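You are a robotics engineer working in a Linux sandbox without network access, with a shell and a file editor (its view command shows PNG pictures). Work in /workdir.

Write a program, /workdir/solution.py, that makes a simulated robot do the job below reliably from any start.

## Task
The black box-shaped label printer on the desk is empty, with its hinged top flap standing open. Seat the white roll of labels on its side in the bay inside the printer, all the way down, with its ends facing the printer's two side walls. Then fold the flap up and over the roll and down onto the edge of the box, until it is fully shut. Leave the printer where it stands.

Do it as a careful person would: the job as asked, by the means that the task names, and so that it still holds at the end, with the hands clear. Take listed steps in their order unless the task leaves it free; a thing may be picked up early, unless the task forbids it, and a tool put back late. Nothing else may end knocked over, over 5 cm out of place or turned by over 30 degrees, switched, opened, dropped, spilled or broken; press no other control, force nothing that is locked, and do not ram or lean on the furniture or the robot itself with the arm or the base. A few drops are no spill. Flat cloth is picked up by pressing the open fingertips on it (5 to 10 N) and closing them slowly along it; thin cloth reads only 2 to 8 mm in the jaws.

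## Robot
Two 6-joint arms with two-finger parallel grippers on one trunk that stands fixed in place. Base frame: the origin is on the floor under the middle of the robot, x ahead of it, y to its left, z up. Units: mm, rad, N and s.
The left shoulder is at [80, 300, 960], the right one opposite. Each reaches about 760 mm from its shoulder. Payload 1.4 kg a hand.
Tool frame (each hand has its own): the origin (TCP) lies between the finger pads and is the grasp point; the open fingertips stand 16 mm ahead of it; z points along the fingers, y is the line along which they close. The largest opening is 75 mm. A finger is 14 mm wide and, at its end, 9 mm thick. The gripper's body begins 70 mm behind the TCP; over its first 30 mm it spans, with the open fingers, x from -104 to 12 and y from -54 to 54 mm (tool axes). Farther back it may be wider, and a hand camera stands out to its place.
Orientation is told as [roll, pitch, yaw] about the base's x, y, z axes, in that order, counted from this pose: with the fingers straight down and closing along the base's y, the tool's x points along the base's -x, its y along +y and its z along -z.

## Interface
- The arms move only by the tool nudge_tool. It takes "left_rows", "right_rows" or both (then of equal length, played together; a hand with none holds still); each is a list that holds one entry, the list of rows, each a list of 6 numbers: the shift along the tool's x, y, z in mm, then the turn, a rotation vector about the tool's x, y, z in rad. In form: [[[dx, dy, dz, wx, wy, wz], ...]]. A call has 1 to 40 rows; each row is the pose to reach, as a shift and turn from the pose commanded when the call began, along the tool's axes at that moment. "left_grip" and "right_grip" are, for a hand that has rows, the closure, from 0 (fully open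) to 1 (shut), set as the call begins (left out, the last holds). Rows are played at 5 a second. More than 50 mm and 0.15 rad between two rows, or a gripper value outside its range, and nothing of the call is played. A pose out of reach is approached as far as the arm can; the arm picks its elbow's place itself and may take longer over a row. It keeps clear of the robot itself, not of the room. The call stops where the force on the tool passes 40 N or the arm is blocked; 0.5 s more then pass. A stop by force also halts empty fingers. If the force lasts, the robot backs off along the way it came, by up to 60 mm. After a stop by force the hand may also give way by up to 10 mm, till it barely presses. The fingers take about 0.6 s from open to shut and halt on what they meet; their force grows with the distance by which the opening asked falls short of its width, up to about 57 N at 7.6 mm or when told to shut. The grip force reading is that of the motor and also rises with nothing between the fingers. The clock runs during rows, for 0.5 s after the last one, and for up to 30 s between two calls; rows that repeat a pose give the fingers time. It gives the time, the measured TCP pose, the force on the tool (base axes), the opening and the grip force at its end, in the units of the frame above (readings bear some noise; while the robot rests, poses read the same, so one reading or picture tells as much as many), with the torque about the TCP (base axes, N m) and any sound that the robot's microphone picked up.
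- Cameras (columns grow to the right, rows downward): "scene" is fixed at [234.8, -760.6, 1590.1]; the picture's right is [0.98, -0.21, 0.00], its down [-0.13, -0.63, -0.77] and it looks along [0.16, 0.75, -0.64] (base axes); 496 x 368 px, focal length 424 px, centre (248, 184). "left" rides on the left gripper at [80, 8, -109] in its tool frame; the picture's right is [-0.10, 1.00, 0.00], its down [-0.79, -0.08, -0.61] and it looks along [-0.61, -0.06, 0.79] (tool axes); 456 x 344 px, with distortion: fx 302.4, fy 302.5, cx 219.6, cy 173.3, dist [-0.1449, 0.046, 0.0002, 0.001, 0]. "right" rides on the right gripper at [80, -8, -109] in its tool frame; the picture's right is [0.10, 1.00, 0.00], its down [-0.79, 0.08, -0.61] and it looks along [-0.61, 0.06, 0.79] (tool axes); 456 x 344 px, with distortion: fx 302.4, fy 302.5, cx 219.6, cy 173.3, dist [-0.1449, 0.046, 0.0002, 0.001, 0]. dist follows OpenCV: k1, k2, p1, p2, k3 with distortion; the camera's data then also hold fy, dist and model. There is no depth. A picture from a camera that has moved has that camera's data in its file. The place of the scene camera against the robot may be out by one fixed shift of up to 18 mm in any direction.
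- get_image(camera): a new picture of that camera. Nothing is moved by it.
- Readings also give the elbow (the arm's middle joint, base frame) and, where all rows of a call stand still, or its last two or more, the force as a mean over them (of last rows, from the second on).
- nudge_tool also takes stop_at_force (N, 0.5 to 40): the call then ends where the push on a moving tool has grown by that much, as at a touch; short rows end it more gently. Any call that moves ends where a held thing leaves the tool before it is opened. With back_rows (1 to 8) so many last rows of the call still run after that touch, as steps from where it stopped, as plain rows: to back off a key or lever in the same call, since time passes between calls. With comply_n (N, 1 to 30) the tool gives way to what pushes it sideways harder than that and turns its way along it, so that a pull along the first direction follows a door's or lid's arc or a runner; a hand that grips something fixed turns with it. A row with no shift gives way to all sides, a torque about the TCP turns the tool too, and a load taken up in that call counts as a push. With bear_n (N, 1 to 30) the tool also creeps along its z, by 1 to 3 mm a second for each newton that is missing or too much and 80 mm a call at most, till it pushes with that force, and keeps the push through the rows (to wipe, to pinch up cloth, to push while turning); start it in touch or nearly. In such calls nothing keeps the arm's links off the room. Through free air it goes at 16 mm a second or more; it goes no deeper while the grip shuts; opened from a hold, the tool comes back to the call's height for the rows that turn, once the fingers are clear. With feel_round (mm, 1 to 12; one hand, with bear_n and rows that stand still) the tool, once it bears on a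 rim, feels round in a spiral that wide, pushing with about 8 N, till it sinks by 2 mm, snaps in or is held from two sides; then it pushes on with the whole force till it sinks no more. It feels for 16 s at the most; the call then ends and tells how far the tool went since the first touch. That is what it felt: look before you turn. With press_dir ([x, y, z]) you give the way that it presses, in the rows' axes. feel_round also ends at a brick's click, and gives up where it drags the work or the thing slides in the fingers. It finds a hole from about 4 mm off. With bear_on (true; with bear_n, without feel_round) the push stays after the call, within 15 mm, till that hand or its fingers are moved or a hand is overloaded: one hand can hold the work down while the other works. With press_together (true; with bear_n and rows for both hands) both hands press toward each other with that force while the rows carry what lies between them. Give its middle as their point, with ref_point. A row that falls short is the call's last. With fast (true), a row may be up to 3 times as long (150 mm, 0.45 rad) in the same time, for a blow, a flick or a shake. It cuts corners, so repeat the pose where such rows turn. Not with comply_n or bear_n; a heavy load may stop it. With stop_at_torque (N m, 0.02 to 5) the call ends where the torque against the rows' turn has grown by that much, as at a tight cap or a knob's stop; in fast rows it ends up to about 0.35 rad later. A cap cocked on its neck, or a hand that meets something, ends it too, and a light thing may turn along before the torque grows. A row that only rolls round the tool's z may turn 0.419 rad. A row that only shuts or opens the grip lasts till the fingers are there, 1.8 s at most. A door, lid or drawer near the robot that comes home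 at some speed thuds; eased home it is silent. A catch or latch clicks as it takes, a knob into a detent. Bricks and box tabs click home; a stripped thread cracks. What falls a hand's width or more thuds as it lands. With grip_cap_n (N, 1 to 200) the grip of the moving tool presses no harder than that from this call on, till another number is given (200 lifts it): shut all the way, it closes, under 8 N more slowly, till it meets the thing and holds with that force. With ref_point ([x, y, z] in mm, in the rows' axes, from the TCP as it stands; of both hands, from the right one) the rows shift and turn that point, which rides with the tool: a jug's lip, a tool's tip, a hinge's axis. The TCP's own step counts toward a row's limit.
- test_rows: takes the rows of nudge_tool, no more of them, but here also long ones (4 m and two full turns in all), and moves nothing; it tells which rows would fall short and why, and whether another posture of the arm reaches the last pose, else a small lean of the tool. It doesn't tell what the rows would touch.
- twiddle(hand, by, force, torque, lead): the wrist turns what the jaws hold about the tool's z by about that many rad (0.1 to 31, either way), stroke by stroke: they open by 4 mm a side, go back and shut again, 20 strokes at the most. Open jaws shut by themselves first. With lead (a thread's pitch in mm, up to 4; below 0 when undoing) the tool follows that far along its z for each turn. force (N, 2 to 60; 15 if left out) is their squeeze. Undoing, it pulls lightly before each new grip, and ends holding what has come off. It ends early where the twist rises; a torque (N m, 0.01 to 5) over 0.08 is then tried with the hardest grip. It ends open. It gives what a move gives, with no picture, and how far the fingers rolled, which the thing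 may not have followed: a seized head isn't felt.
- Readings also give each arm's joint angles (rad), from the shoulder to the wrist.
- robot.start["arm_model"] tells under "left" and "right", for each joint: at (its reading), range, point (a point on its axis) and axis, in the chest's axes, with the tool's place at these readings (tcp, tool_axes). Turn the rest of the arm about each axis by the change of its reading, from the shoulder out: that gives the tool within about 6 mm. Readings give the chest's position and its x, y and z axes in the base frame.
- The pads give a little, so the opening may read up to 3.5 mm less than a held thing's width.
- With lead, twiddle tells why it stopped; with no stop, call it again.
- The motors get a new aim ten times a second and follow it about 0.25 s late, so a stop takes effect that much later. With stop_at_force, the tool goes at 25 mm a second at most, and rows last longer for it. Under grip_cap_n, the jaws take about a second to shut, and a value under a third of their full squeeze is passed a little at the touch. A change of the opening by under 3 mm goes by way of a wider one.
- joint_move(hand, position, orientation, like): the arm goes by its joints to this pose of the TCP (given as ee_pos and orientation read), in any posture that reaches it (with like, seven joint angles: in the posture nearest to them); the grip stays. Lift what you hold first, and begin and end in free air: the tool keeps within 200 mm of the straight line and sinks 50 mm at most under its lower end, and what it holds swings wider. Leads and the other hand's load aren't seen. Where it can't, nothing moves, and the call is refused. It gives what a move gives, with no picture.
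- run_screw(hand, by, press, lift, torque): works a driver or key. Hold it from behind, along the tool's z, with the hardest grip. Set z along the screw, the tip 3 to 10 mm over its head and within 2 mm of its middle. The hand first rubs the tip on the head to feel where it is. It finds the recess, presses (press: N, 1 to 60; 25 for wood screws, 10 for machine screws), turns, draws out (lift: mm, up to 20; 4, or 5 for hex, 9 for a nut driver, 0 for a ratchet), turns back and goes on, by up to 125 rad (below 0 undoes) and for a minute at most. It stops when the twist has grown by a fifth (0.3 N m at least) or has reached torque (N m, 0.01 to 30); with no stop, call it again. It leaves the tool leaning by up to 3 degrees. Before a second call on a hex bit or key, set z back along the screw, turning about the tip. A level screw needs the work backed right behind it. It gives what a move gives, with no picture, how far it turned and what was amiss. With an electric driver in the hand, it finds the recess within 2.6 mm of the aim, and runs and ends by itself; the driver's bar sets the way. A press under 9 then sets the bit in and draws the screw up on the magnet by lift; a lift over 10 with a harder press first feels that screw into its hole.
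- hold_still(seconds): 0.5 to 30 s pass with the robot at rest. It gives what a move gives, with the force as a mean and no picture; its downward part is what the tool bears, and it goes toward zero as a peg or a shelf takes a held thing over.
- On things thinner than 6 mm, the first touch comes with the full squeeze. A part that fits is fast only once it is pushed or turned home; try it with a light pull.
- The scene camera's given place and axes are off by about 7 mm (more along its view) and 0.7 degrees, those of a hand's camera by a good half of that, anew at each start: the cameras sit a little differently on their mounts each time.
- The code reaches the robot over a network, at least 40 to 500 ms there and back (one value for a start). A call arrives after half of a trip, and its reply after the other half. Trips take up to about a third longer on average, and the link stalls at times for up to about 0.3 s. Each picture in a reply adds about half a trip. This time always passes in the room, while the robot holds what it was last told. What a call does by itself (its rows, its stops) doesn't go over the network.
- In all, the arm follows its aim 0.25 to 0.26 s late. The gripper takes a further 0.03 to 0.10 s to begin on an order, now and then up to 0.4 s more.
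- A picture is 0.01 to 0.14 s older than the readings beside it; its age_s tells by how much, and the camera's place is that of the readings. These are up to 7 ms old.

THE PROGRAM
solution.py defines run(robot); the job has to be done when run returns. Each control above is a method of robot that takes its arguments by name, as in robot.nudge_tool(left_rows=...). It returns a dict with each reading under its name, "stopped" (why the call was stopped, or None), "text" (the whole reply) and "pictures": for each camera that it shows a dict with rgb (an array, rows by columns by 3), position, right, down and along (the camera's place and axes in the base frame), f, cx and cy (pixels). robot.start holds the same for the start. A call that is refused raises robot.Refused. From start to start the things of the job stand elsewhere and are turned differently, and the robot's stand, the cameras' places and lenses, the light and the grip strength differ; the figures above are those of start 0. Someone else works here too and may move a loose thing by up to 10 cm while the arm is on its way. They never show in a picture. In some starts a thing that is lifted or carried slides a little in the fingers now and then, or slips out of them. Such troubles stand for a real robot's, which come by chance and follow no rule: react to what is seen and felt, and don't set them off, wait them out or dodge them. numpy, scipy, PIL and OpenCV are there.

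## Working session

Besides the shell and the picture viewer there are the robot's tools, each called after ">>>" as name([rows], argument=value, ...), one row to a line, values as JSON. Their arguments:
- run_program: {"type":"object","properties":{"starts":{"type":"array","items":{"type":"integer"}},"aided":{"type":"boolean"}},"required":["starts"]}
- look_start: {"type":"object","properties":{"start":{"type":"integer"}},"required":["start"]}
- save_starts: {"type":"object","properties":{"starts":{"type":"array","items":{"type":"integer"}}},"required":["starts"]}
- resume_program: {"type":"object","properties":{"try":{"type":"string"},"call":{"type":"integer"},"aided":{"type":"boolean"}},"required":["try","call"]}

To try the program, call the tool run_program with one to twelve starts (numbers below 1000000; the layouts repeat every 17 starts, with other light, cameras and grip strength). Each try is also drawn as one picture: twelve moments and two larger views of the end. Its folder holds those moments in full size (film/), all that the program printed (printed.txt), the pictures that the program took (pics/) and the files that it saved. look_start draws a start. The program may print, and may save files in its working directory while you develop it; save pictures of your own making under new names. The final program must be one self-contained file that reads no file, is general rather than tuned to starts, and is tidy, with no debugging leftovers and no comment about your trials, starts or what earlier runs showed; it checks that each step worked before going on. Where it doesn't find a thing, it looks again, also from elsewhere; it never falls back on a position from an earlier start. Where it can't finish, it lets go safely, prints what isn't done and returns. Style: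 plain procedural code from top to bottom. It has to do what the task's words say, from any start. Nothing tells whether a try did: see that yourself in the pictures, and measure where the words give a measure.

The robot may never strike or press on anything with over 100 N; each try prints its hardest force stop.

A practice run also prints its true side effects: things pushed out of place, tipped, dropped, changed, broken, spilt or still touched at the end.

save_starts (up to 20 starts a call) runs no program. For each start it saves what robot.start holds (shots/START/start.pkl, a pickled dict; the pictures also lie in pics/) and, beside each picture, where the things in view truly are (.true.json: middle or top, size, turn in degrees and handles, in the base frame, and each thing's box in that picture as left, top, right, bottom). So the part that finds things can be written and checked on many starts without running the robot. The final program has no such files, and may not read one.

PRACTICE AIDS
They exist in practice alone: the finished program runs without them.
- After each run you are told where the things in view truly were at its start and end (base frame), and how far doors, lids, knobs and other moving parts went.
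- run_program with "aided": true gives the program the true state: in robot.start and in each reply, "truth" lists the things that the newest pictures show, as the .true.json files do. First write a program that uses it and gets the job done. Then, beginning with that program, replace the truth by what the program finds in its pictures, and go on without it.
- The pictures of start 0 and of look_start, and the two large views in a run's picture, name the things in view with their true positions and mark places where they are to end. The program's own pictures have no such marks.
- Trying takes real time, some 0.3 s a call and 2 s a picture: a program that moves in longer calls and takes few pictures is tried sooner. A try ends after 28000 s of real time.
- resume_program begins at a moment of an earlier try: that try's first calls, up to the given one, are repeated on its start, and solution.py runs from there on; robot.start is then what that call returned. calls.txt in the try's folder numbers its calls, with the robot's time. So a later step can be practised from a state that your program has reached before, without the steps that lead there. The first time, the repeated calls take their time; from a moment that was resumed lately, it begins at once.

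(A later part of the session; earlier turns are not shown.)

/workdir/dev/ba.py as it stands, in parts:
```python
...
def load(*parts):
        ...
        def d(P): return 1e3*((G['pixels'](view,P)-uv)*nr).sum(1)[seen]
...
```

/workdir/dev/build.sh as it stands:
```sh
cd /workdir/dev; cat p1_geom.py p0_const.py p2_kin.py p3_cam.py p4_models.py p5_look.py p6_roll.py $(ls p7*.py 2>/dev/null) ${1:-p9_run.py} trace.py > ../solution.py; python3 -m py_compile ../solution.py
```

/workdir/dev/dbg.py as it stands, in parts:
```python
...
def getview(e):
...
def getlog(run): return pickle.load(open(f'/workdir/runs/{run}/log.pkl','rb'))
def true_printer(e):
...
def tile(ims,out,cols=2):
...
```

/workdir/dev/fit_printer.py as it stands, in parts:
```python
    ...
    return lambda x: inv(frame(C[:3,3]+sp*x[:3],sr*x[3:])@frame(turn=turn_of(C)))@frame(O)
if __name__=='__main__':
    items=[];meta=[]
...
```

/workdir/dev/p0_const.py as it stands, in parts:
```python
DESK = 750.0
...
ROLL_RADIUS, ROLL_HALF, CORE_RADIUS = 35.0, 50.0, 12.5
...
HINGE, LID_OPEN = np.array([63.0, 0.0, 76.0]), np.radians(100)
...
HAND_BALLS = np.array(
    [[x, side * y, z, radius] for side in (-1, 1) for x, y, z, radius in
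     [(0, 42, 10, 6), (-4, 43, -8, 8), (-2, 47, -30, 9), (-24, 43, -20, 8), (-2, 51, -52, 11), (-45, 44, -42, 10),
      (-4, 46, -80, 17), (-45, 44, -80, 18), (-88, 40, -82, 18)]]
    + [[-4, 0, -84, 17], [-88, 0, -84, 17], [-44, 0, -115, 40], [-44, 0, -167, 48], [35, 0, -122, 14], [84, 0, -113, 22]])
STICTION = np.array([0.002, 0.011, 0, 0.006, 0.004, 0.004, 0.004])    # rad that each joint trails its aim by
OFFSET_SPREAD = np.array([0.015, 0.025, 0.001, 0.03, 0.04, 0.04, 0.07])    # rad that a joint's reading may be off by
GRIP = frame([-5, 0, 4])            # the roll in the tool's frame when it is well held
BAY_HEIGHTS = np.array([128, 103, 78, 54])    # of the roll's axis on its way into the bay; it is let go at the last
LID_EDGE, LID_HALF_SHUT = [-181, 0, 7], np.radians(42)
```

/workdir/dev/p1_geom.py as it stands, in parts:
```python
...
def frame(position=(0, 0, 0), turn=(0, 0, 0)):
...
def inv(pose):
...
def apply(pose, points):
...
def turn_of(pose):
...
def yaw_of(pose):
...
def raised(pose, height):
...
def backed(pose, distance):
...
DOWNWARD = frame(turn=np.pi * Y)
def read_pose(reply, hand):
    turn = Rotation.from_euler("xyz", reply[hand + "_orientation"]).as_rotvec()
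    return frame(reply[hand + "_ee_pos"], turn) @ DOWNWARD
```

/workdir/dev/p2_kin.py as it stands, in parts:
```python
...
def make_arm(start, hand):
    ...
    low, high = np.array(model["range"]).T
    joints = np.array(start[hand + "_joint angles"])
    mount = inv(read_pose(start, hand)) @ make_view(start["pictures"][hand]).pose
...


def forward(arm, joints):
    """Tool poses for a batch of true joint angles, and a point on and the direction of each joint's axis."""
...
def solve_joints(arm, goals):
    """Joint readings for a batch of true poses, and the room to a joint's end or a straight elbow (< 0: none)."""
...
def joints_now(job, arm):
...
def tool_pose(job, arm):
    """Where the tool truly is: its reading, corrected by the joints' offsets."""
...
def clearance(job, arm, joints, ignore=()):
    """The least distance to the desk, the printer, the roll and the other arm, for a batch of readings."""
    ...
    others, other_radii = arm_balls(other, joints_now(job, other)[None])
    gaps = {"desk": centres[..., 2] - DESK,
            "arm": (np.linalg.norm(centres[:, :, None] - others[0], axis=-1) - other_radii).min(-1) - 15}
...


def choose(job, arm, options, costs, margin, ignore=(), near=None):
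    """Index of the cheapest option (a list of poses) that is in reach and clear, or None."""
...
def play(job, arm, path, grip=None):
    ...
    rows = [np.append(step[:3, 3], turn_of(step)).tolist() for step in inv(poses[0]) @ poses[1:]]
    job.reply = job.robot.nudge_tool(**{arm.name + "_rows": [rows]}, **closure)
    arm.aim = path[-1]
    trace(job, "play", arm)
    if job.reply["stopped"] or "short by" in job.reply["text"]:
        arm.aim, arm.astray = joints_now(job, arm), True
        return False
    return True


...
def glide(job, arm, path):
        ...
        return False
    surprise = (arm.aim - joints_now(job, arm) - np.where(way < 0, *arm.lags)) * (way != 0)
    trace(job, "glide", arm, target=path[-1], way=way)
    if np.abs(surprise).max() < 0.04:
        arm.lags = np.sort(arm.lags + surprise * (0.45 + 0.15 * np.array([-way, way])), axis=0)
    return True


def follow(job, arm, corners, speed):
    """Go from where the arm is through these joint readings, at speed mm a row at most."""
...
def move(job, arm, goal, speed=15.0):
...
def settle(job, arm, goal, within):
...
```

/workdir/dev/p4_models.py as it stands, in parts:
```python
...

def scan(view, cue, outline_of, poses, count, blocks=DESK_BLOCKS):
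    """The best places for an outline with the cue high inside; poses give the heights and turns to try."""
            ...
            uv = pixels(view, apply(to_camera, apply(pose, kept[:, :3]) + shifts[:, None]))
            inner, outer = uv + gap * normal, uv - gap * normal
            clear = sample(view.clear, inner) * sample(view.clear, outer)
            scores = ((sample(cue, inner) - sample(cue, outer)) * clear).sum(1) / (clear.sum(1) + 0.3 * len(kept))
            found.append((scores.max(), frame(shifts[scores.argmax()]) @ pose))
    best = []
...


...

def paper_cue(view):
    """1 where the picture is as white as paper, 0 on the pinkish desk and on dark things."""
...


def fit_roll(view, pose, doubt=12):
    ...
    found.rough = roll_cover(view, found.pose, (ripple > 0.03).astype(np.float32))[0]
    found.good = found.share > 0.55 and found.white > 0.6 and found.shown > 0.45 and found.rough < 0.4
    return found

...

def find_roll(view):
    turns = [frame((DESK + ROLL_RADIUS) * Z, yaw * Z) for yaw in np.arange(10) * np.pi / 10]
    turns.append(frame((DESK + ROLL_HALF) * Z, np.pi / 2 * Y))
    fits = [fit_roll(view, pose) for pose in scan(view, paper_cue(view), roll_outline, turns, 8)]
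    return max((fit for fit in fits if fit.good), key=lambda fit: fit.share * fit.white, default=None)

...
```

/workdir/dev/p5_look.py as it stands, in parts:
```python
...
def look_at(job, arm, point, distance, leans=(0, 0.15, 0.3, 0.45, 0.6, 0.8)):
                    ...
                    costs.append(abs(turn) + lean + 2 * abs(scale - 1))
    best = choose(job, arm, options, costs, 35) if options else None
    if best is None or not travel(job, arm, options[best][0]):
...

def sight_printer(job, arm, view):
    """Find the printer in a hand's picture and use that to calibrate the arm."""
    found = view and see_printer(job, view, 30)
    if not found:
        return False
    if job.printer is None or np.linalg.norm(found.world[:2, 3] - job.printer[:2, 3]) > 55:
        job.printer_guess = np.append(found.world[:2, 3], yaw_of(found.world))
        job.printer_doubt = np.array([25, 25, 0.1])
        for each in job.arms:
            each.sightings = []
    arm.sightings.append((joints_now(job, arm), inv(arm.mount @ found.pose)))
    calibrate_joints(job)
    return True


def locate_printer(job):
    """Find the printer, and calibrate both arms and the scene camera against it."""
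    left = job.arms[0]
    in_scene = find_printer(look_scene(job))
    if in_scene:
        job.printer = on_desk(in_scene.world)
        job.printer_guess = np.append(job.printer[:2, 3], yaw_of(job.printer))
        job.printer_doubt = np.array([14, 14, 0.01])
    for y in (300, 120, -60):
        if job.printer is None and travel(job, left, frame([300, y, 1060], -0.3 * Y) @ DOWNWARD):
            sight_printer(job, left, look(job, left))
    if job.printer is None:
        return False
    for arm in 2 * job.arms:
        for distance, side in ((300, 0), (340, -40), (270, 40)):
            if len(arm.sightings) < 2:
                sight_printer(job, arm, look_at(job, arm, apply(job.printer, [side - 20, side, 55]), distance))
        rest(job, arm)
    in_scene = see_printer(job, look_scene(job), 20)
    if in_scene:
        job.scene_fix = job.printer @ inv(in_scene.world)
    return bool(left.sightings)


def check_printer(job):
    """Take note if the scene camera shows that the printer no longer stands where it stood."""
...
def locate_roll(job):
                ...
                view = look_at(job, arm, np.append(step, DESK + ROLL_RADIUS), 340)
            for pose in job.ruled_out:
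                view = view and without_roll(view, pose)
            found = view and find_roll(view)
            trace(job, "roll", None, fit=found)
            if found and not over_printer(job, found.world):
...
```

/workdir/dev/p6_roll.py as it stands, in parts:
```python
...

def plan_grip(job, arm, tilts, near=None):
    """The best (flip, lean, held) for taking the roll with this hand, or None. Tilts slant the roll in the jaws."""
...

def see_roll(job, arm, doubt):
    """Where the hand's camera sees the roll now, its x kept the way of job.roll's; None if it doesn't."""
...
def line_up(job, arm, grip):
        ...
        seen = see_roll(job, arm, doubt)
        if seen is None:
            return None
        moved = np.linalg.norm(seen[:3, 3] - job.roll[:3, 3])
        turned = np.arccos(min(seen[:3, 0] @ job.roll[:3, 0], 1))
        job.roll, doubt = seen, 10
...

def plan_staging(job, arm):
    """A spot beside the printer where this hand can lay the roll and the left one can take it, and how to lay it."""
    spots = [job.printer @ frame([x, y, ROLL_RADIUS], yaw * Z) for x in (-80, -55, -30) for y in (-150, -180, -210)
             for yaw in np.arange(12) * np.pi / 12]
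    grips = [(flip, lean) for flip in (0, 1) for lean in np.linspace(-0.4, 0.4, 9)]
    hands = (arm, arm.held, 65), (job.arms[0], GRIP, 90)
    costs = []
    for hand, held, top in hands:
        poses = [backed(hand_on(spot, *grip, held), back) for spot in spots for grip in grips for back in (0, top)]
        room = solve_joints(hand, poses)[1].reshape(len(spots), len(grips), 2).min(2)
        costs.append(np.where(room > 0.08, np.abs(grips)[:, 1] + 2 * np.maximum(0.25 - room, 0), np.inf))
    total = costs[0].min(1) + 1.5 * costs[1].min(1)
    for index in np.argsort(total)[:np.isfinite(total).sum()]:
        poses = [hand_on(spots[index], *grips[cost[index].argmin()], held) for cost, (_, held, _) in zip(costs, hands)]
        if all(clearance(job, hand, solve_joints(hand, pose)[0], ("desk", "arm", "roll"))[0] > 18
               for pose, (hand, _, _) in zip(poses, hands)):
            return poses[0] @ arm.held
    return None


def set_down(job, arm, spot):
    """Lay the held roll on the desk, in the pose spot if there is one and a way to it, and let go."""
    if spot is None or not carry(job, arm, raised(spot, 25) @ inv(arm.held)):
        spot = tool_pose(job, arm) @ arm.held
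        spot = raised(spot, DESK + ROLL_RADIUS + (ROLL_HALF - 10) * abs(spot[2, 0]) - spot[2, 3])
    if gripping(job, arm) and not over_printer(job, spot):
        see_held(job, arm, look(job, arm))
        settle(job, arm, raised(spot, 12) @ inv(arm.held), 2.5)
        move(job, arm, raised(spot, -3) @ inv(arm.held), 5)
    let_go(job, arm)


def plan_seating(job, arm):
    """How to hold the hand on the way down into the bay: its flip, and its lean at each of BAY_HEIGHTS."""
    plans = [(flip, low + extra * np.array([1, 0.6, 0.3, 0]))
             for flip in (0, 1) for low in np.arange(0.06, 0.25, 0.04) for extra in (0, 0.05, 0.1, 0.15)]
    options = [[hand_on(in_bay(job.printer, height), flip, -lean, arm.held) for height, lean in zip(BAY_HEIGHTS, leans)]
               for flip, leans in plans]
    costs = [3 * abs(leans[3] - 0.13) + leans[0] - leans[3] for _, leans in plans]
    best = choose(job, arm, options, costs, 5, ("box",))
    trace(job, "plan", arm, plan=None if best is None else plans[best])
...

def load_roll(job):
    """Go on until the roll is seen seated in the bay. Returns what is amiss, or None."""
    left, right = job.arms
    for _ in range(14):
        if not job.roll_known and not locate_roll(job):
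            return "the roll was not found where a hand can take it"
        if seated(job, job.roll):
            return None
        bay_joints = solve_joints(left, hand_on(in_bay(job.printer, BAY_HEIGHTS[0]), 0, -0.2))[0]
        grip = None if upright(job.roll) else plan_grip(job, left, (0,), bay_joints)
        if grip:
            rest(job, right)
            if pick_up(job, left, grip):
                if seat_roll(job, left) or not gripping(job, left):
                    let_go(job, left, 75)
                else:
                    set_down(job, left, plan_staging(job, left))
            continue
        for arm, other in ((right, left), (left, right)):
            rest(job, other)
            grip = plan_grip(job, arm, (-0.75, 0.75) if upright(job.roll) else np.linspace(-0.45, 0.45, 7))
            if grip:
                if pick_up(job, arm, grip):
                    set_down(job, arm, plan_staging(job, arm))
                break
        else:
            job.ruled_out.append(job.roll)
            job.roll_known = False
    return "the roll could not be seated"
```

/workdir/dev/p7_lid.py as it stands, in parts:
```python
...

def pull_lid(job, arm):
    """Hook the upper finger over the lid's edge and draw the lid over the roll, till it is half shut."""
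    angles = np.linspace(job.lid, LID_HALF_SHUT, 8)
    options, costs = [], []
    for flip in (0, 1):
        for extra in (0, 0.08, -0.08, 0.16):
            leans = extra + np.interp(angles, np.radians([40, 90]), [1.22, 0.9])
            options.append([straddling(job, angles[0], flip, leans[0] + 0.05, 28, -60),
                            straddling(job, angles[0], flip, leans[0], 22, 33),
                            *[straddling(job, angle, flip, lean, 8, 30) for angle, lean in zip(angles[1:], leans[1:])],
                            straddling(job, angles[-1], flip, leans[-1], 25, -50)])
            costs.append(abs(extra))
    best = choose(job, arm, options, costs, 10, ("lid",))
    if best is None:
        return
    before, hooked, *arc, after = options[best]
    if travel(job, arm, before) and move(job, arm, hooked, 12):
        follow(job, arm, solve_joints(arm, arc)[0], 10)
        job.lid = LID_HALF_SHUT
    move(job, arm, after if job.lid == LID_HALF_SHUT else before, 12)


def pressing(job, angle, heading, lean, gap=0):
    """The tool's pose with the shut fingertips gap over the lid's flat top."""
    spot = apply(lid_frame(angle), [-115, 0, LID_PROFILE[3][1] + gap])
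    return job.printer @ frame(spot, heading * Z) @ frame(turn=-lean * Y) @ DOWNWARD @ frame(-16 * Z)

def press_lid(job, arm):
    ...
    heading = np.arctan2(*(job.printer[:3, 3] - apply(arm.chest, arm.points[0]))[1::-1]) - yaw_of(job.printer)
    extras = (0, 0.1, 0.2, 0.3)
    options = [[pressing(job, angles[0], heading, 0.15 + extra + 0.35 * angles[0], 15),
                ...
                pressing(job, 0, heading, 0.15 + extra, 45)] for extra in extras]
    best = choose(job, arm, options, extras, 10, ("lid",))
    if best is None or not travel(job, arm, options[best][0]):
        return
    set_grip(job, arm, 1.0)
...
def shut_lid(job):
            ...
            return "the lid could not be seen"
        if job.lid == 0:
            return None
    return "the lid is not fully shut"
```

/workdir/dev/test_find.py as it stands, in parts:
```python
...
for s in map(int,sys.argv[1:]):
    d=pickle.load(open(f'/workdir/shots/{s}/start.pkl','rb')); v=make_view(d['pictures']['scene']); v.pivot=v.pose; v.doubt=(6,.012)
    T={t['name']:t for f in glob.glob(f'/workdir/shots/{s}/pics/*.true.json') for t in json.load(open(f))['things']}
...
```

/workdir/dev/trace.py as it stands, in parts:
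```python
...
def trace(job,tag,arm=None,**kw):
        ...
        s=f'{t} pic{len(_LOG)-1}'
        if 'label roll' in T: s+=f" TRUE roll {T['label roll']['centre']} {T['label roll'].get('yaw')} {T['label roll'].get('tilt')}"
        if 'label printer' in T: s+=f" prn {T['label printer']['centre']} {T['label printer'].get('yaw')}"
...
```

```bash
cd /workdir
python3 - <<'E'
import re
p='/workdir/dev/p0_const.py'; s=open(p).read()
s=s.replace("""     [(0, 42, 10, 6), (-4, 43, -8, 8), (-2, 47, -30, 9), (-24, 43, -20, 8), (-2, 51, -52, 11), (-45, 44, -42, 10),
      (-4, 46, -80, 17), (-45, 44, -80, 18), (-88, 40, -82, 18)]]""","""     [(0, 42, 10, 6), (-4, 43, -8, 8), (-2, 47, -30, 9), (-24, 43, -20, 8), (0, 52, -52, 12), (-22, 52, -48, 11),
      (-45, 48, -45, 11), (-66, 52, -51, 11), (-86, 52, -52, 12),
      (-4, 46, -80, 17), (-45, 44, -80, 18), (-88, 40, -82, 18)]]""")
open(p,'w').write(s)
p='/workdir/dev/p2_kin.py'; s=open(p).read()
s=s.replace("""    surprise = (arm.aim - joints_now(job, arm) - np.where(way < 0, *arm.lags)) * (way != 0)
    trace(job, "glide", arm, target=path[-1], way=way)
    if np.abs(surprise).max() < 0.04:
        arm.lags = np.sort(arm.lags + surprise * (0.45 + 0.15 * np.array([-way, way])), axis=0)
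    return True
""","""    surprise = np.clip(arm.aim - joints_now(job, arm) - np.where(way < 0, *arm.lags), -0.02, 0.02) * (way != 0)
    trace(job, "glide", arm, target=path[-1], way=way)
    lags = np.sort(arm.lags + surprise * (0.45 + 0.15 * np.array([-way, way])), axis=0)
    arm.lags = np.clip(lags, -0.022 - STICTION, 0.012 + STICTION)
    return True
""")
open(p,'w').write(s)
E
cat > dev/plan_test.py <<'E'
from dbg import *
import json,time
def mkjob(s,seed=None):
    S=pickle.load(open(f'/workdir/shots/{s}/start.pkl','rb'))
    T={a['name']:a for a in (lambda d:d if isinstance(d,list) else d['things'])(json.load(open(glob.glob(f'/workdir/shots/{s}/pics/*scene.true.json')[0])))}
    job=SimpleNamespace(reply=dict(S),printer=None,lid=LID_OPEN,roll=None,ruled_out=[],arms=[make_arm(S,h) for h in('left','right')])
    job.printer=true_printer({'truth':T})
    rng=np.random.default_rng(seed)
    for a in job.arms:
        if seed is not None: a.offsets=rng.normal(size=7)*OFFSET_SPREAD*[.5,.5,0,.5,1,1,1]
        put(job,a,solve_joints(a,frame([260,a.side*340,965],-0.1*Y)@DOWNWARD)[0][0])
    r=T.get('label roll')
    job.roll=r and frame(r['centre'],np.radians(r['yaw'])*Z)
    return job
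def put(job,a,q):
    job.reply[a.name+'_joint angles']=q; P=forward(a,q)[0][0]
    job.reply[a.name+'_ee_pos']=P[:3,3]; job.reply[a.name+'_orientation']=Rotation.from_matrix((P@DOWNWARD)[:3,:3]).as_euler('xyz'); a.aim=q; a.astray=False
if __name__=='__main__':
    for s in range(17):
        j=mkjob(s); print(s,j.printer[:2,3],None if j.roll is None else (j.roll[:2,3],round(np.degrees(yaw_of(j.roll)))),None if j.roll is None else (j.roll[:2,3]-j.printer[:2,3]))
E
cd dev; python3 plan_test.py; grep -h -o 'TRUE roll \[[0-9, -]*\] [0-9.-]*' ../runs/012_start5/trace.txt | uniq | head -5
```

```text
0 [535.  80.] (array([ 493., -307.]), 100) [ -42. -387.]
1 [535. 130.] (array([ 431., -152.]), 135) [-104. -282.]
2 [535. 180.] (array([ 423., -141.]), -161) [-112. -321.]
3 [535.  80.] (array([ 546., -181.]), -61) [  11. -261.]
4 [585. 130.] (array([ 601., -143.]), 117) [  16. -273.]
5 [485. 180.] (array([ 450., -151.]), -17) [ -35. -331.]
6 [585. 180.] (array([493., -19.]), -43) [ -92. -199.]
7 [535. 130.] (array([ 437., -133.]), -127) [ -98. -263.]
8 [535. 130.] (array([ 492., -188.]), 88) [ -43. -318.]
9 [585. 130.] (array([566., -41.]), -156) [ -19. -171.]
10 [535.  80.] (array([ 421., -234.]), -157) [-114. -314.]
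11 [585. 130.] (array([ 470., -133.]), 146) [-115. -263.]
12 [535. 180.] (array([ 438., -136.]), 79) [ -97. -316.]
13 [485. 130.] (array([ 446., -205.]), 28) [ -39. -335.]
14 [585. 130.] (array([455., -95.]), 40) [-130. -225.]
15 [535. 130.] (array([ 430., -148.]), -107) [-105. -278.]
16 [535. 180.] (array([ 390., -136.]), -83) [-145. -316.]
```

```bash
cd /workdir/dev; cat > /tmp/b.py <<'E'
import sys; sys.path.insert(0,'/workdir/dev')
from plan_test import *
job=mkjob(9); l,r=job.arms
t=time.time()
for y in (5,-30,-80,-143,-240):
    s=f'{y:5d} '
    for x in (560,600,630,660,700):
        for yaw in (0,30,60,90,120,150):
            job.roll=frame([x,y,785],np.radians(yaw)*Z)
            a=plan_grip(job,l,(0,)); b=plan_grip(job,r,np.linspace(-.45,.45,7)) if a is None else None
            c=plan_grip(job,r,np.linspace(-.9,.9,7)) if a is None and b is None else None
            s+='L' if a else 'r' if b else 't' if c else '.'
        s+=' '
    print(s,flush=True)
print(time.time()-t)
E
python3 /tmp/b.py
```

```text
    5 rrrLrr rttrrr tttr.. ttt... t..... 
  -30 rrLrrr rtLrrr ttrrrr tttr.t ttt... 
  -80 rLLrrr rrrrrr rtrrrr ttrrrr ttt..t 
 -143 rrrrrr rrrrrr rrrrrr ttrrrr ttt..t 
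 -240 rrrrrr rrrrrr rrrrrr rrrrrr ttrrrt 
31.985095739364624
```

```bash
cd /workdir/dev; python3 - <<'E'
def sub(p,a,b):
    s=open(p).read(); assert s.count(a)==1,(p,a,s.count(a)); open(p,'w').write(s.replace(a,b))
# --- models
sub('p4_models.py','''def scan(view, cue, outline_of, poses, count, blocks=DESK_BLOCKS):''','''def contrast(view, cue, uv, inward):
    """How much higher the cue is inside than outside, for a batch of outlines."""
    clear = sample(view.clear, uv + inward) * sample(view.clear, uv - inward)
    steps = (sample(cue, uv + inward) - sample(cue, uv - inward)) * clear
    return steps.sum(1) / (clear.sum(1) + 0.3 * len(inward))


def scan(view, cue, outline_of, poses, count, blocks=DESK_BLOCKS):''')
sub('p4_models.py','''            inner, outer = uv + gap * normal, uv - gap * normal
            clear = sample(view.clear, inner) * sample(view.clear, outer)
            scores = ((sample(cue, inner) - sample(cue, outer)) * clear).sum(1) / (clear.sum(1) + 0.3 * len(kept))
''','''            scores = contrast(view, cue, uv, gap * normal)
''')
sub('p4_models.py','''def paper_cue(view):''','''def sweep_for_printer(view, printer):
    """The printer's best fit in a picture whose camera may point ten degrees and more from where it is read."""
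    pose = inv(view.pose) @ printer
    edges = printer_outline(view, pose)
    tilts = np.linspace(-0.27, 0.27, 19)
    turns = np.array([frame(turn=(a, b, c)) for a in tilts for b in tilts for c in np.linspace(-0.15, 0.15, 5)])
    uv = pixels(view, apply(pose, edges[:, :3]) @ turns[:, :3, :3].transpose(0, 2, 1))
    scores = contrast(view, dark_cue(view), uv, 7 * in_picture(view, pose, edges)[1])
    fits = [fit_printer(view, view.pose @ turn @ pose, 20) for turn in turns[np.argsort(-scores)[:5]]]
    return refit_printer(view, max(fits, key=lambda fit: fit.share).world)


def paper_cue(view):''')
sub('p4_models.py','''    found.good = found.share > 0.55 and found.white > 0.6 and found.shown > 0.45 and found.rough < 0.4
''','''    found.good = found.share > 0.58 and found.score > 45 and found.white > 0.6 and found.rough < 0.35
''')
sub('p4_models.py','''def find_roll(view):
    turns = [frame((DESK + ROLL_RADIUS) * Z, yaw * Z) for yaw in np.arange(10) * np.pi / 10]
    turns.append(frame((DESK + ROLL_HALF) * Z, np.pi / 2 * Y))
    fits = [fit_roll(view, pose) for pose in scan(view, paper_cue(view), roll_outline, turns, 8)]
''','''def find_roll(view, ruled_out=()):
    turns = [frame((DESK + ROLL_RADIUS) * Z, yaw * Z) for yaw in np.arange(10) * np.pi / 10]
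    turns.append(frame((DESK + ROLL_HALF) * Z, np.pi / 2 * Y))
    fits = [fit_roll(view, pose) for pose in scan(view, paper_cue(view), roll_outline, turns, 8)]
    fits = [fit for fit in fits if all(np.linalg.norm(fit.world[:2, 3] - pose[:2, 3]) > 25 for pose in ruled_out)]
''')
E
cat > /tmp/a.py <<'E'
import sys,time; sys.path.insert(0,'/workdir/dev')
from dbg import *
for run in ('012_start6','012_start9','012_start0','012_start5'):
  for e in getlog(run):
    if e['hand']!='scene' and e['n']<28 and e['held'] is None and e['roll'] is None:
        v=getview(e); t=time.time(); f=sweep_for_printer(v,e['printer']); print(run,e['n'],e['hand'],round(f.share,2),f.seen,f.world[:3,3],np.degrees(turn_of(f.world)),round(time.time()-t,1))
E
python3 /tmp/a.py
```

```text
012_start6 11 left 0.93 356 [576.69 180.8  744.78] [ 0.15  1.73 -0.08] 1.2
012_start6 13 left 0.86 387 [588.34 177.65 749.73] [-0.22  0.38 -0.3 ] 0.9
012_start6 16 right 0.73 347 [584.32 198.97 778.73] [ 1.66 -5.1   1.9 ] 0.9
012_start6 18 right 0.83 320 [591.6  204.43 779.98] [ 2.24 -5.08  1.33] 1.0
012_start6 20 right 0.69 312 [582.78 199.38 779.87] [ 1.1  -5.4  -0.24] 1.1
012_start6 23 right 0.73 342 [585.7  203.84 777.05] [ 1.86 -4.83  1.22] 1.0
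012_start6 25 right 0.84 318 [591.22 204.41 779.63] [ 2.05 -5.01  1.36] 1.0
012_start6 27 right 0.7 307 [582.48 199.63 779.49] [ 1.21 -5.33 -0.27] 1.0
012_start9 11 left 0.87 367 [584.64 117.58 754.85] [-3.47 -0.58  0.77] 1.1
012_start9 13 left 0.87 406 [579.22 133.75 750.2 ] [-0.39  0.1   0.29] 0.9
012_start9 16 right 0.76 392 [576.41 104.29 719.89] [-4.51  5.    1.36] 1.0
012_start9 18 right 0.79 437 [573.18  98.31 714.05] [-4.52  4.48  0.61] 1.0
012_start9 20 right 0.79 373 [577.85 103.09 725.68] [-4.81  4.74  0.98] 1.1
012_start9 23 right 0.75 392 [577.64 104.19 719.52] [-4.48  5.01  1.31] 0.8
012_start9 25 right 0.79 436 [573.89  97.67 714.46] [-4.49  4.49  0.56] 0.8
012_start9 27 right 0.8 367 [578.03 102.8  726.17] [-4.73  4.67  1.03] 0.8
012_start0 11 left 0.9 377 [531.04  73.84 750.77] [ 0.22  0.09 -4.65] 1.2
012_start0 13 left 0.88 418 [533.19  76.52 750.07] [-0.02  0.28 -0.37] 1.1
012_start0 16 right 0.8 397 [535.15  86.4  757.82] [ 0.67 -0.79  0.87] 0.9
012_start0 18 right 0.88 373 [537.81  75.54 749.24] [ 0.05 -0.17 -0.92] 0.8
012_start5 16 left 0.78 453 [485.   179.47 749.58] [-0.78 -0.31  2.04] 0.9
012_start5 18 left 0.82 389 [480.53 184.1  750.05] [-0.25  0.46  0.81] 0.9
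012_start5 21 right 0.83 411 [482.67 176.08 744.55] [-1.97 -0.05  5.15] 1.0
012_start5 23 right 0.86 395 [487.24 181.19 750.09] [-0.24  0.15  0.59] 0.9
```

```bash
cd /workdir/dev; python3 - <<'E'
def sub(p,a,b):
    s=open(p).read(); assert s.count(a)==1,(p,a,s.count(a)); open(p,'w').write(s.replace(a,b))
def between(p,a,b,new):
    s=open(p).read(); i=s.index(a); j=s.index(b,i) if b else len(s); open(p,'w').write(s[:i]+new+s[j:])
sub('p5_look.py','choose(job, arm, options, costs, 35) if options','choose(job, arm, options, costs, 35 if arm.sightings else 55) if options')
between('p5_look.py','def sight_printer(','def check_printer(','''def sight_printer(job, arm, view):
    """Find the printer in a hand's picture and use that to calibrate the arm."""
    found = view and sweep_for_printer(view, job.printer)
    trace(job, "printer", None, fit=found)
    if found and found.good:
        arm.sightings.append((joints_now(job, arm), inv(arm.mount @ found.pose)))
        calibrate_joints(job)


def locate_printer(job):
    """Find the printer, and calibrate both arms and the scene camera against it."""
    left = job.arms[0]
    for y in (None, 300, 120, None, -60, None):
        if y is not None:
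            travel(job, left, frame([300, y, 1060], -0.3 * Y) @ DOWNWARD)
        else:
            rest(job, left)
        first = find_printer(look_scene(job) if y is None else look(job, left))
        if first is None:
            continue
        job.printer = on_desk(first.world)
        job.printer_guess = np.append(job.printer[:2, 3], yaw_of(job.printer))
        job.printer_doubt = np.array([14, 14, 0.01] if y is None else [30, 30, 0.1])
        for arm in job.arms:
            arm.sightings, arm.offsets = [], np.zeros(7)
        for arm in job.arms:
            for distance, side in ((320, 0), (340, -40), (270, 40), (380, 0)):
                if len(arm.sightings) < 2:
                    sight_printer(job, arm, look_at(job, arm, apply(job.printer, [side - 20, side, 55]), distance))
            rest(job, arm)
        again = see_printer(job, look_scene(job), 20)
        moved = again and y is None and np.linalg.norm(again.world[:2, 3] - first.world[:2, 3]) > 15
        if left.sightings and not moved:
            job.scene_fix = job.printer @ inv(again.world) if again else np.eye(4)
            return True
    return False


''')
sub('p5_look.py','''            for pose in job.ruled_out:
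                view = view and without_roll(view, pose)
            found = view and find_roll(view)
''','''            found = view and find_roll(view, job.ruled_out)
''')
between('p6_roll.py','def plan_grip(','def see_roll(','''def plan_grip(job, arm, tilts, margin, near=None):
    """The best (flip, lean, held) for taking the roll with this hand, or None. Tilts slant the roll in the jaws."""
    roll = job.roll
    if not over_printer(job, roll):
        roll = raised(roll, DESK + (ROLL_HALF if upright(roll) else ROLL_RADIUS) - roll[2, 3])
    leans = np.arange(24) * np.pi / 12 if upright(roll) else np.linspace(-0.48, 0.48, 13)
    grips = [(flip, lean, frame(GRIP[:3, 3], tilt * Y)) for flip in (0, 1) for lean in leans for tilt in tilts]
    options = [[backed(hand_on(roll, *grip), distance) for distance in (0, 62)] for grip in grips]
    costs = [np.arccos(-poses[0][2, 2]) + abs(grip[2][0, 2]) for poses, grip in zip(options, grips)]
    best = choose(job, arm, options, costs, margin, ("roll", "arm"), near)
    return None if best is None else grips[best]


''')
sub('p6_roll.py','''        if seen is None:
            return None
''','''        if seen is None:
            job.ruled_out.append(job.roll)
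            return None
''')
between('p6_roll.py','def plan_staging(','def plan_seating(','''def plan_staging(job, arm):
    """A spot beside the printer where this hand can lay the roll and the left one can take it, and how to lay it."""
    spots = [job.printer @ frame([x, y, ROLL_RADIUS], yaw * Z) for x in (-105, -80, -55, -30)
             for y in (-150, -175, -200, -225) for yaw in np.arange(12) * np.pi / 12]
    grips = [(flip, lean) for flip in (0, 1) for lean in np.linspace(-0.4, 0.4, 9)]
    costs = []
    for hand, held in ((arm, arm.held), (job.arms[0], GRIP)):
        poses = [backed(hand_on(spot, *grip, held), back) for spot in spots for grip in grips for back in (0, 70)]
        joints, room = solve_joints(hand, poses)
        room = room.reshape(-1, 2).min(1)
        gap = np.zeros(len(room))
        gap[room > 0.08] = clearance(job, hand, joints[::2][room > 0.08], ("roll", "arm", "desk"))
        over_desk = clearance(job, hand, joints[::2], ("roll", "arm", "box", "lid")) > 0
        cost = np.tile(np.abs(grips)[:, 1], len(spots)) + 3 * np.maximum(0.25 - room, 0) + np.maximum(35 - gap, 0) / 50
        costs.append(np.where((gap > 15) & over_desk, cost, np.inf).reshape(len(spots), -1))
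    toward_edge = np.array([abs(spot[:3, 0] @ job.printer[:3, 1]) * (20 - apply(inv(job.printer), spot[:3, 3])[0])
                            for spot in spots])
    total = costs[0].min(1) + 1.5 * costs[1].min(1) + toward_edge / 400
    best = total.argmin()
    trace(job, "stage", arm, total=total[best], spot=inv(job.printer) @ spots[best])
    if not np.isfinite(total[best]):
        return None
    return hand_on(spots[best], *grips[costs[0][best].argmin()], arm.held) @ arm.held


def set_down(job, arm, spot):
    """Lay the held roll on the desk, in the pose spot if there is one and a way to it, and let go."""
    if spot is None or not carry(job, arm, raised(spot, 25) @ inv(arm.held)):
        spot = tool_pose(job, arm) @ arm.held
        spot = raised(spot, DESK + ROLL_RADIUS + (ROLL_HALF - 10) * abs(spot[2, 0]) - spot[2, 3])
    laid = False
    if gripping(job, arm) and not over_printer(job, spot):
        see_held(job, arm, look(job, arm))
        settle(job, arm, raised(spot, 12) @ inv(arm.held), 2.5)
        laid = move(job, arm, raised(spot, -3) @ inv(arm.held), 5) and gripping(job, arm)
    let_go(job, arm)
    job.roll_known = laid


''')
between('p6_roll.py','def load_roll(',None,'''def load_roll(job):
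    """Go on until the roll is seen seated in the bay. Returns what is amiss, or None."""
    left, right = job.arms
    bay_joints = solve_joints(left, hand_on(in_bay(job.printer, BAY_HEIGHTS[0]), 0, -0.2))[0]
    margin, amiss = 6, "the roll was not found"
    for _ in range(18):
        if not job.roll_known and not locate_roll(job):
            if not job.ruled_out:
                return amiss
            job.ruled_out = []
            continue
        if seated(job, job.roll):
            return None
        amiss = "the roll could not be seated"
        grip = None if upright(job.roll) else plan_grip(job, left, (0,), margin, bay_joints)
        if grip:
            rest(job, right)
            if not pick_up(job, left, grip):
                margin = min(margin + 3, 12)
            elif seat_roll(job, left) or not gripping(job, left):
                let_go(job, left, 75)
            else:
                set_down(job, left, plan_staging(job, left))
            continue
        for arm, other in ((right, left), (left, right)):
            grip = plan_grip(job, arm, (-0.75, 0.75) if upright(job.roll) else np.linspace(-0.9, 0.9, 13), 6)
            if grip:
                rest(job, other)
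                if pick_up(job, arm, grip):
                    set_down(job, arm, plan_staging(job, arm))
                break
        else:
            amiss = "the roll lies where no hand can take it"
            job.ruled_out.append(job.roll)
            job.roll_known = False
    return amiss
''')
sub('p2_kin.py','gaps = {"desk": centres[..., 2] - DESK,','gaps = {"desk": centres[..., 2] - DESK + 3,')
E
cat > /tmp/b.py <<'E'
import sys; sys.path.insert(0,'/workdir/dev')
from plan_test import *
G['trace']=lambda job,tag,arm=None,**k:print(tag,{a:(b if np.size(b)<16 else (b[:2,3],round(np.degrees(yaw_of(b))))) for a,b in k.items()},end=' ')
for s in (0,1,2,4,5,6,13):
  for seed,tilt in ((1,0),(2,0.45),(3,-0.75)):
    job=mkjob(s,seed); l,r=job.arms
    t=time.time(); r.held=frame(GRIP[:3,3],tilt*Y)
    print(s,tilt,end=' '); spot=plan_staging(job,r); r.held=None
    if spot is not None:
        res=''
        for d in ((0,0),(10,0),(0,10),(0,-15),(-10,0),(0,20),(0,-30)):
            job.roll=squared(frame([*d,0])@spot); g=plan_grip(job,l,(0,),6); res+=' -' if g is None else f' {g[0]}/{g[1]:.2f}'
        print(res,round(time.time()-t,1))
    else: print()
E
python3 /tmp/b.py
```

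```text
0 0 stage {'total': np.float64(0.6993917823161049), 'spot': (array([-105., -200.]), 30)}  0/0.24 0/0.24 0/0.16 0/0.24 0/0.16 0/0.16 0/0.32 18.0
0 0.45 stage {'total': np.float64(0.47442971374014076), 'spot': (array([-105., -175.]), 30)}  0/0.16 0/0.16 0/0.16 0/0.16 0/0.16 0/0.08 0/0.24 15.2
0 -0.75 stage {'total': np.float64(1.349273657457082), 'spot': (array([-105., -175.]), 90)}  1/-0.40 1/-0.40 1/-0.32 1/-0.48 1/-0.32 1/-0.32 - 14.3
1 0 stage {'total': np.float64(0.45625000000000004), 'spot': (array([-105., -225.]), 30)}  0/0.16 0/0.16 0/0.16 0/0.16 0/0.16 0/0.08 0/0.24 12.0
1 0.45 stage {'total': np.float64(0.3062499999999999), 'spot': (array([-105., -175.]), 30)}  0/0.00 0/0.08 0/0.00 0/0.08 0/0.00 0/0.00 0/0.08 12.2
1 -0.75 stage {'total': np.float64(1.0016775796781343), 'spot': (array([-105., -175.]), 105)}  1/-0.24 1/-0.32 1/-0.24 1/-0.32 1/-0.24 1/-0.16 1/-0.40 15.7
2 0 stage {'total': np.float64(0.43785112206774146), 'spot': (array([-105., -225.]), 30)}  0/0.00 0/0.08 0/0.00 0/0.08 0/0.00 0/0.00 0/0.08 18.0
2 0.45 stage {'total': np.float64(0.1639074716401276), 'spot': (array([-105., -200.]), 30)}  0/0.00 0/0.00 0/0.00 0/0.00 0/0.00 0/0.00 0/0.08 14.7
2 -0.75 stage {'total': np.float64(0.6018518207153338), 'spot': (array([-105., -175.]), 105)}  1/-0.08 1/-0.08 1/0.00 1/-0.16 1/0.00 1/0.00 1/-0.16 15.2
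4 0 stage {'total': np.float64(0.9620864467074802), 'spot': (array([-105., -225.]), 60)}  1/0.24 1/0.32 1/0.24 1/0.32 1/0.24 1/0.24 1/0.32 12.1
4 0.45 stage {'total': np.float64(0.5209708691207962), 'spot': (array([-105., -175.]), 45)}  0/0.16 0/0.16 0/0.16 0/0.16 0/0.16 0/0.16 0/0.24 14.3
4 -0.75 stage {'total': np.float64(1.4694453507884417), 'spot': (array([-105., -150.]), 105)}  1/-0.40 1/-0.40 1/-0.32 1/-0.40 1/-0.32 1/-0.32 1/-0.48 13.2
5 0 stage {'total': np.float64(0.0), 'spot': (array([-105., -175.]), 0)}  1/0.00 1/0.00 1/0.00 1/0.00 1/0.00 1/0.00 1/0.00 11.6
5 0.45 stage {'total': np.float64(0.0), 'spot': (array([-105., -175.]), 0)}  1/0.00 1/0.00 1/0.00 1/0.00 1/0.00 1/0.00 1/0.00 13.0
5 -0.75 stage {'total': np.float64(0.22302917439924613), 'spot': (array([-105., -175.]), 165)}  0/0.00 0/0.00 0/0.00 0/0.00 0/0.00 0/0.00 0/0.00 11.1
6 0 stage {'total': np.float64(0.9904031274517097), 'spot': (array([-105., -225.]), 60)}  1/0.16 1/0.16 1/0.16 1/0.16 1/0.16 0/0.16 1/0.24 10.0
6 0.45 stage {'total': np.float64(0.370970869120796), 'spot': (array([-105., -175.]), 45)}  0/0.08 0/0.08 0/0.08 0/0.08 0/0.08 0/0.00 0/0.16 8.9
6 -0.75 stage {'total': np.float64(0.9018518207153339), 'spot': (array([-105., -175.]), 105)}  1/-0.24 1/-0.32 1/-0.24 1/-0.32 1/-0.24 1/-0.16 1/-0.40 10.2
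13 0 stage {'total': np.float64(0.23736152310094344), 'spot': (array([-105., -175.]), 0)}  1/0.00 1/0.08 1/0.00 1/0.08 1/0.00 1/0.00 1/0.16 10.2
13 0.45 stage {'total': np.float64(0.15509877235110892), 'spot': (array([ -80., -175.]), 30)}  0/0.00 0/0.00 0/0.00 0/0.00 0/0.00 0/0.00 0/0.08 9.7
13 -0.75 stage {'total': np.float64(0.6403178193763324), 'spot': (array([-105., -175.]), 105)}  1/-0.08 1/-0.16 1/0.00 1/-0.16 1/0.00 1/0.00 1/-0.24 11.0
```

```bash
cd /workdir/dev; cat > ed.py <<'E'
def sub(p,a,b):
    s=open(p).read(); assert s.count(a)==1,(p,a,s.count(a)); open(p,'w').write(s.replace(a,b))
def between(p,a,b,new):
    s=open(p).read(); i=s.index(a); j=s.index(b,i) if b else len(s); open(p,'w').write(s[:i]+new+s[j:])
E
python3 - <<'E'
from ed import *
between('p6_roll.py','def plan_staging(','def set_down(','''def plan_staging(job, arm, held):
    """A pose beside the printer in which this hand can lay the roll and the left one can take it, or None."""
    spots = [frame([x, y, ROLL_RADIUS], yaw * Z) for x in (-100, -70, -40) for y in (-150, -175, -200, -225)
             for yaw in np.arange(12) * np.pi / 12]
    grips = [(flip, lean) for flip in (0, 1) for lean in np.linspace(-0.39, 0.39, 7)]
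    costs = []
    for hand, hold in ((arm, held), (job.arms[0], GRIP)):
        joints, room = solve_joints(hand, [backed(hand_on(job.printer @ spot, *grip, hold), distance)
                                           for spot in spots for grip in grips for distance in (0, 70)])
        joints, room = joints[::2], room.reshape(-1, 2).min(1)
        gap = clearance(job, hand, joints, ("roll", "arm", "desk"))
        usable = (room > 0.08) & (gap > 15) & (clearance(job, hand, joints, ("roll", "arm", "box", "lid")) > 0)
        cost = np.tile(np.abs(grips)[:, 1], len(spots)) + 3 * np.maximum(0.25 - room, 0) + np.maximum(35 - gap, 0) / 50
        costs.append(np.where(usable, cost, np.inf).reshape(len(spots), -1))
    rolls_off = np.array([abs(spot[1, 0]) * (20 - spot[0, 3]) / 400 for spot in spots])
    total = costs[0].min(1) + 1.5 * costs[1].min(1) + rolls_off
    best = total.argmin()
    trace(job, "stage", arm, total=total[best], spot=spots[best])
    if not np.isfinite(total[best]):
        return None
    return hand_on(job.printer @ spots[best], *grips[costs[0][best].argmin()], np.eye(4))


''')
sub('p6_roll.py','set_down(job, left, plan_staging(job, left))','set_down(job, left, plan_staging(job, left, left.held))')
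sub('p6_roll.py','''            if grip:
                rest(job, other)
                if pick_up(job, arm, grip):
                    set_down(job, arm, plan_staging(job, arm))
                break
''','''            spot = grip and plan_staging(job, arm, grip[2])
            if spot is not None:
                rest(job, other)
                if pick_up(job, arm, grip):
                    set_down(job, arm, spot)
                break
''')
between('p7_lid.py','def pull_lid(','def pressing(','''def pull_lid(job, arm):
    """Hook the upper finger over the lid's edge and draw the lid over the roll, till it is half shut."""
    angles = np.linspace(job.lid, LID_HALF_SHUT, 8)
    options, costs = [], []
    for flip in (0, 1):
        for extra in (0, -0.08, 0.08, 0.16, 0.24):
            leans = extra + np.interp(angles, np.radians([40, 90]), [1.22, 0.9])
            options.append([straddling(job, angles[0], flip, leans[0] + 0.05, 28, -60),
                            straddling(job, angles[0], flip, leans[0], 20, 36),
                            *[straddling(job, angle, flip, lean, 2, 36) for angle, lean in zip(angles[1:], leans[1:])],
                            straddling(job, angles[-1], flip, leans[-1], 25, -50)])
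            costs.append(abs(extra))
    best = choose(job, arm, options, costs, 8, ("lid",))
    trace(job, "pull", arm, best=best)
    if best is None:
        return
    before, hooked, *arc, after = options[best]
    if not travel(job, arm, before):
        return
    if move(job, arm, hooked, 12):
        follow(job, arm, solve_joints(arm, arc)[0], 10)
        job.lid, before = LID_HALF_SHUT, after
    move(job, arm, before, 12)


''')
sub('p7_lid.py','''    best = choose(job, arm, options, extras, 10, ("lid",))
''','''    best = choose(job, arm, options, extras, 10, ("lid",))
    trace(job, "press", arm, best=best)
''')
sub('p7_lid.py','''        if job.lid == 0:
            return None
''','''        if job.lid < np.radians(6 if job.clicked else 1):
            return None
''')
sub('p7_lid.py','''    left, right = job.arms
    for _ in range(7):
''','''    left, right = job.arms
    job.clicked = False
    for _ in range(7):
''')
sub('p2_kin.py','''    job.reply = job.robot.nudge_tool(**{arm.name + "_rows": [rows]}, **closure)
    arm.aim = path[-1]
''','''    try:
        job.reply = job.robot.nudge_tool(**{arm.name + "_rows": [rows]}, **closure)
    except job.robot.Refused:
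        return False
    arm.aim = path[-1]
    job.clicked |= "click" in job.reply["text"]
''')
sub('p9_run.py','ruled_out=[], ','ruled_out=[], clicked=False, ')
E
cat > /tmp/b.py <<'E'
import sys; sys.path.insert(0,'/workdir/dev')
from plan_test import *
G['trace']=lambda job,tag,arm=None,**k:print(tag,k.get('best',k.get('plan') and (k['plan'][0],k['plan'][1][[0,3]])),end='; ')
G['travel']=lambda *a,**k:False
for s in (0,1,2,4,5,6,13):
  for seed in (1,2,3,4):
    job=mkjob(s,seed); l,r=job.arms; job.roll=in_bay(job.printer,43)
    job.printer=frame(np.random.default_rng(seed).normal(size=3)*[8,8,0])@job.printer
    print(s,job.printer[:2,3],end=' ')
    l.held=GRIP; plan_seating(job,l); l.held=None
    for a in (100,70): job.lid=np.radians(a); pull_lid(job,l)
    for a in (60,42,20,0): job.lid=np.radians(a); press_lid(job,l)
    print()
E
python3 /tmp/b.py
```

```text
0 [537.76  86.57] plan (1, array([0.24, 0.14])); pull 5; pull 5; press 2; press 2; press 1; press 1; 
0 [536.51  75.82] plan (1, array([0.28, 0.18])); pull 5; pull 5; press 2; press 2; press 1; press 1; 
0 [551.33  59.55] plan (1, array([0.32, 0.22])); pull 7; pull 5; press 3; press 2; press 2; press 2; 
0 [529.79  78.6 ] plan (1, array([0.24, 0.14])); pull 5; pull 5; press 2; press 2; press 1; press 1; 
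1 [537.76 136.57] plan (1, array([0.19, 0.14])); pull 5; pull 5; press 1; press 1; press 1; press 0; 
1 [536.51 125.82] plan (1, array([0.19, 0.14])); pull 5; pull 5; press 1; press 1; press 1; press 0; 
1 [551.33 109.55] plan (1, array([0.28, 0.18])); pull 5; pull 5; press 2; press 2; press 1; press 1; 
1 [529.79 128.6 ] plan (1, array([0.14, 0.14])); pull 5; pull 5; press 1; press 1; press 1; press 1; 
2 [537.76 186.57] plan (1, array([0.14, 0.14])); pull 5; pull 5; press 1; press 1; press 0; press 0; 
2 [536.51 175.82] plan (1, array([0.14, 0.14])); pull 5; pull 5; press 1; press 1; press 0; press 0; 
2 [551.33 159.55] plan (1, array([0.19, 0.14])); pull 5; pull 5; press 2; press 1; press 1; press 1; 
2 [529.79 178.6 ] plan (1, array([0.14, 0.14])); pull 5; pull 5; press 1; press 0; press 0; press 0; 
4 [587.76 136.57] plan (0, array([0.24, 0.14])); pull 0; pull 5; press 3; press 3; press 2; press 2; 
4 [586.51 125.82] plan (0, array([0.24, 0.14])); pull 0; pull 5; press 3; press 3; press 2; press 2; 
4 [601.33 109.55] plan (0, array([0.28, 0.18])); pull 0; pull 5; press 3; press 3; press 3; press 3; 
4 [579.79 128.6 ] plan (0, array([0.24, 0.14])); pull 0; pull 5; press 3; press 3; press 2; press 2; 
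5 [487.76 186.57] plan (1, array([0.14, 0.14])); pull 5; pull 5; press 0; press 0; press 0; press 0; 
5 [486.51 175.82] plan (1, array([0.14, 0.14])); pull 5; pull 5; press 0; press 0; press 0; press 0; 
5 [501.33 159.55] plan (1, array([0.14, 0.14])); pull 5; pull 5; press 0; press 0; press 0; press 0; 
5 [479.79 178.6 ] plan (1, array([0.14, 0.14])); pull 5; pull 5; press 0; press 0; press 0; press 0; 
6 [587.76 186.57] plan (0, array([0.19, 0.14])); pull 5; pull 5; press 3; press 2; press 2; press 2; 
6 [586.51 175.82] plan (0, array([0.19, 0.14])); pull 5; pull 5; press 3; press 2; press 2; press 2; 
6 [601.33 159.55] plan (0, array([0.23, 0.18])); pull 0; pull 5; press 3; press 3; press 2; press 2; 
6 [579.79 178.6 ] plan (0, array([0.19, 0.14])); pull 5; pull 5; press 2; press 2; press 2; press 1; 
13 [487.76 136.57] plan (1, array([0.14, 0.14])); pull 5; pull 5; press 0; press 0; press 0; press 0; 
13 [486.51 125.82] plan (1, array([0.14, 0.14])); pull 5; pull 5; press 0; press 0; press 0; press 0; 
13 [501.33 109.55] plan (1, array([0.14, 0.14])); pull 5; pull 5; press 0; press 0; press 0; press 0; 
13 [479.79 128.6 ] plan (1, array([0.14, 0.14])); pull 5; pull 5; press 0; press 0; press 0; press 0; 
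```

```bash
cd /workdir/dev; python3 - <<'E'
from ed import *
sub('p7_lid.py','extras = (0, 0.1, 0.2, 0.3)','extras = np.arange(0, 0.55, 0.1)')
sub('p6_roll.py','np.arange(0.06, 0.25, 0.04)','np.arange(0.06, 0.32, 0.04)')
E
sh build.sh
```

```text
(no output)
```

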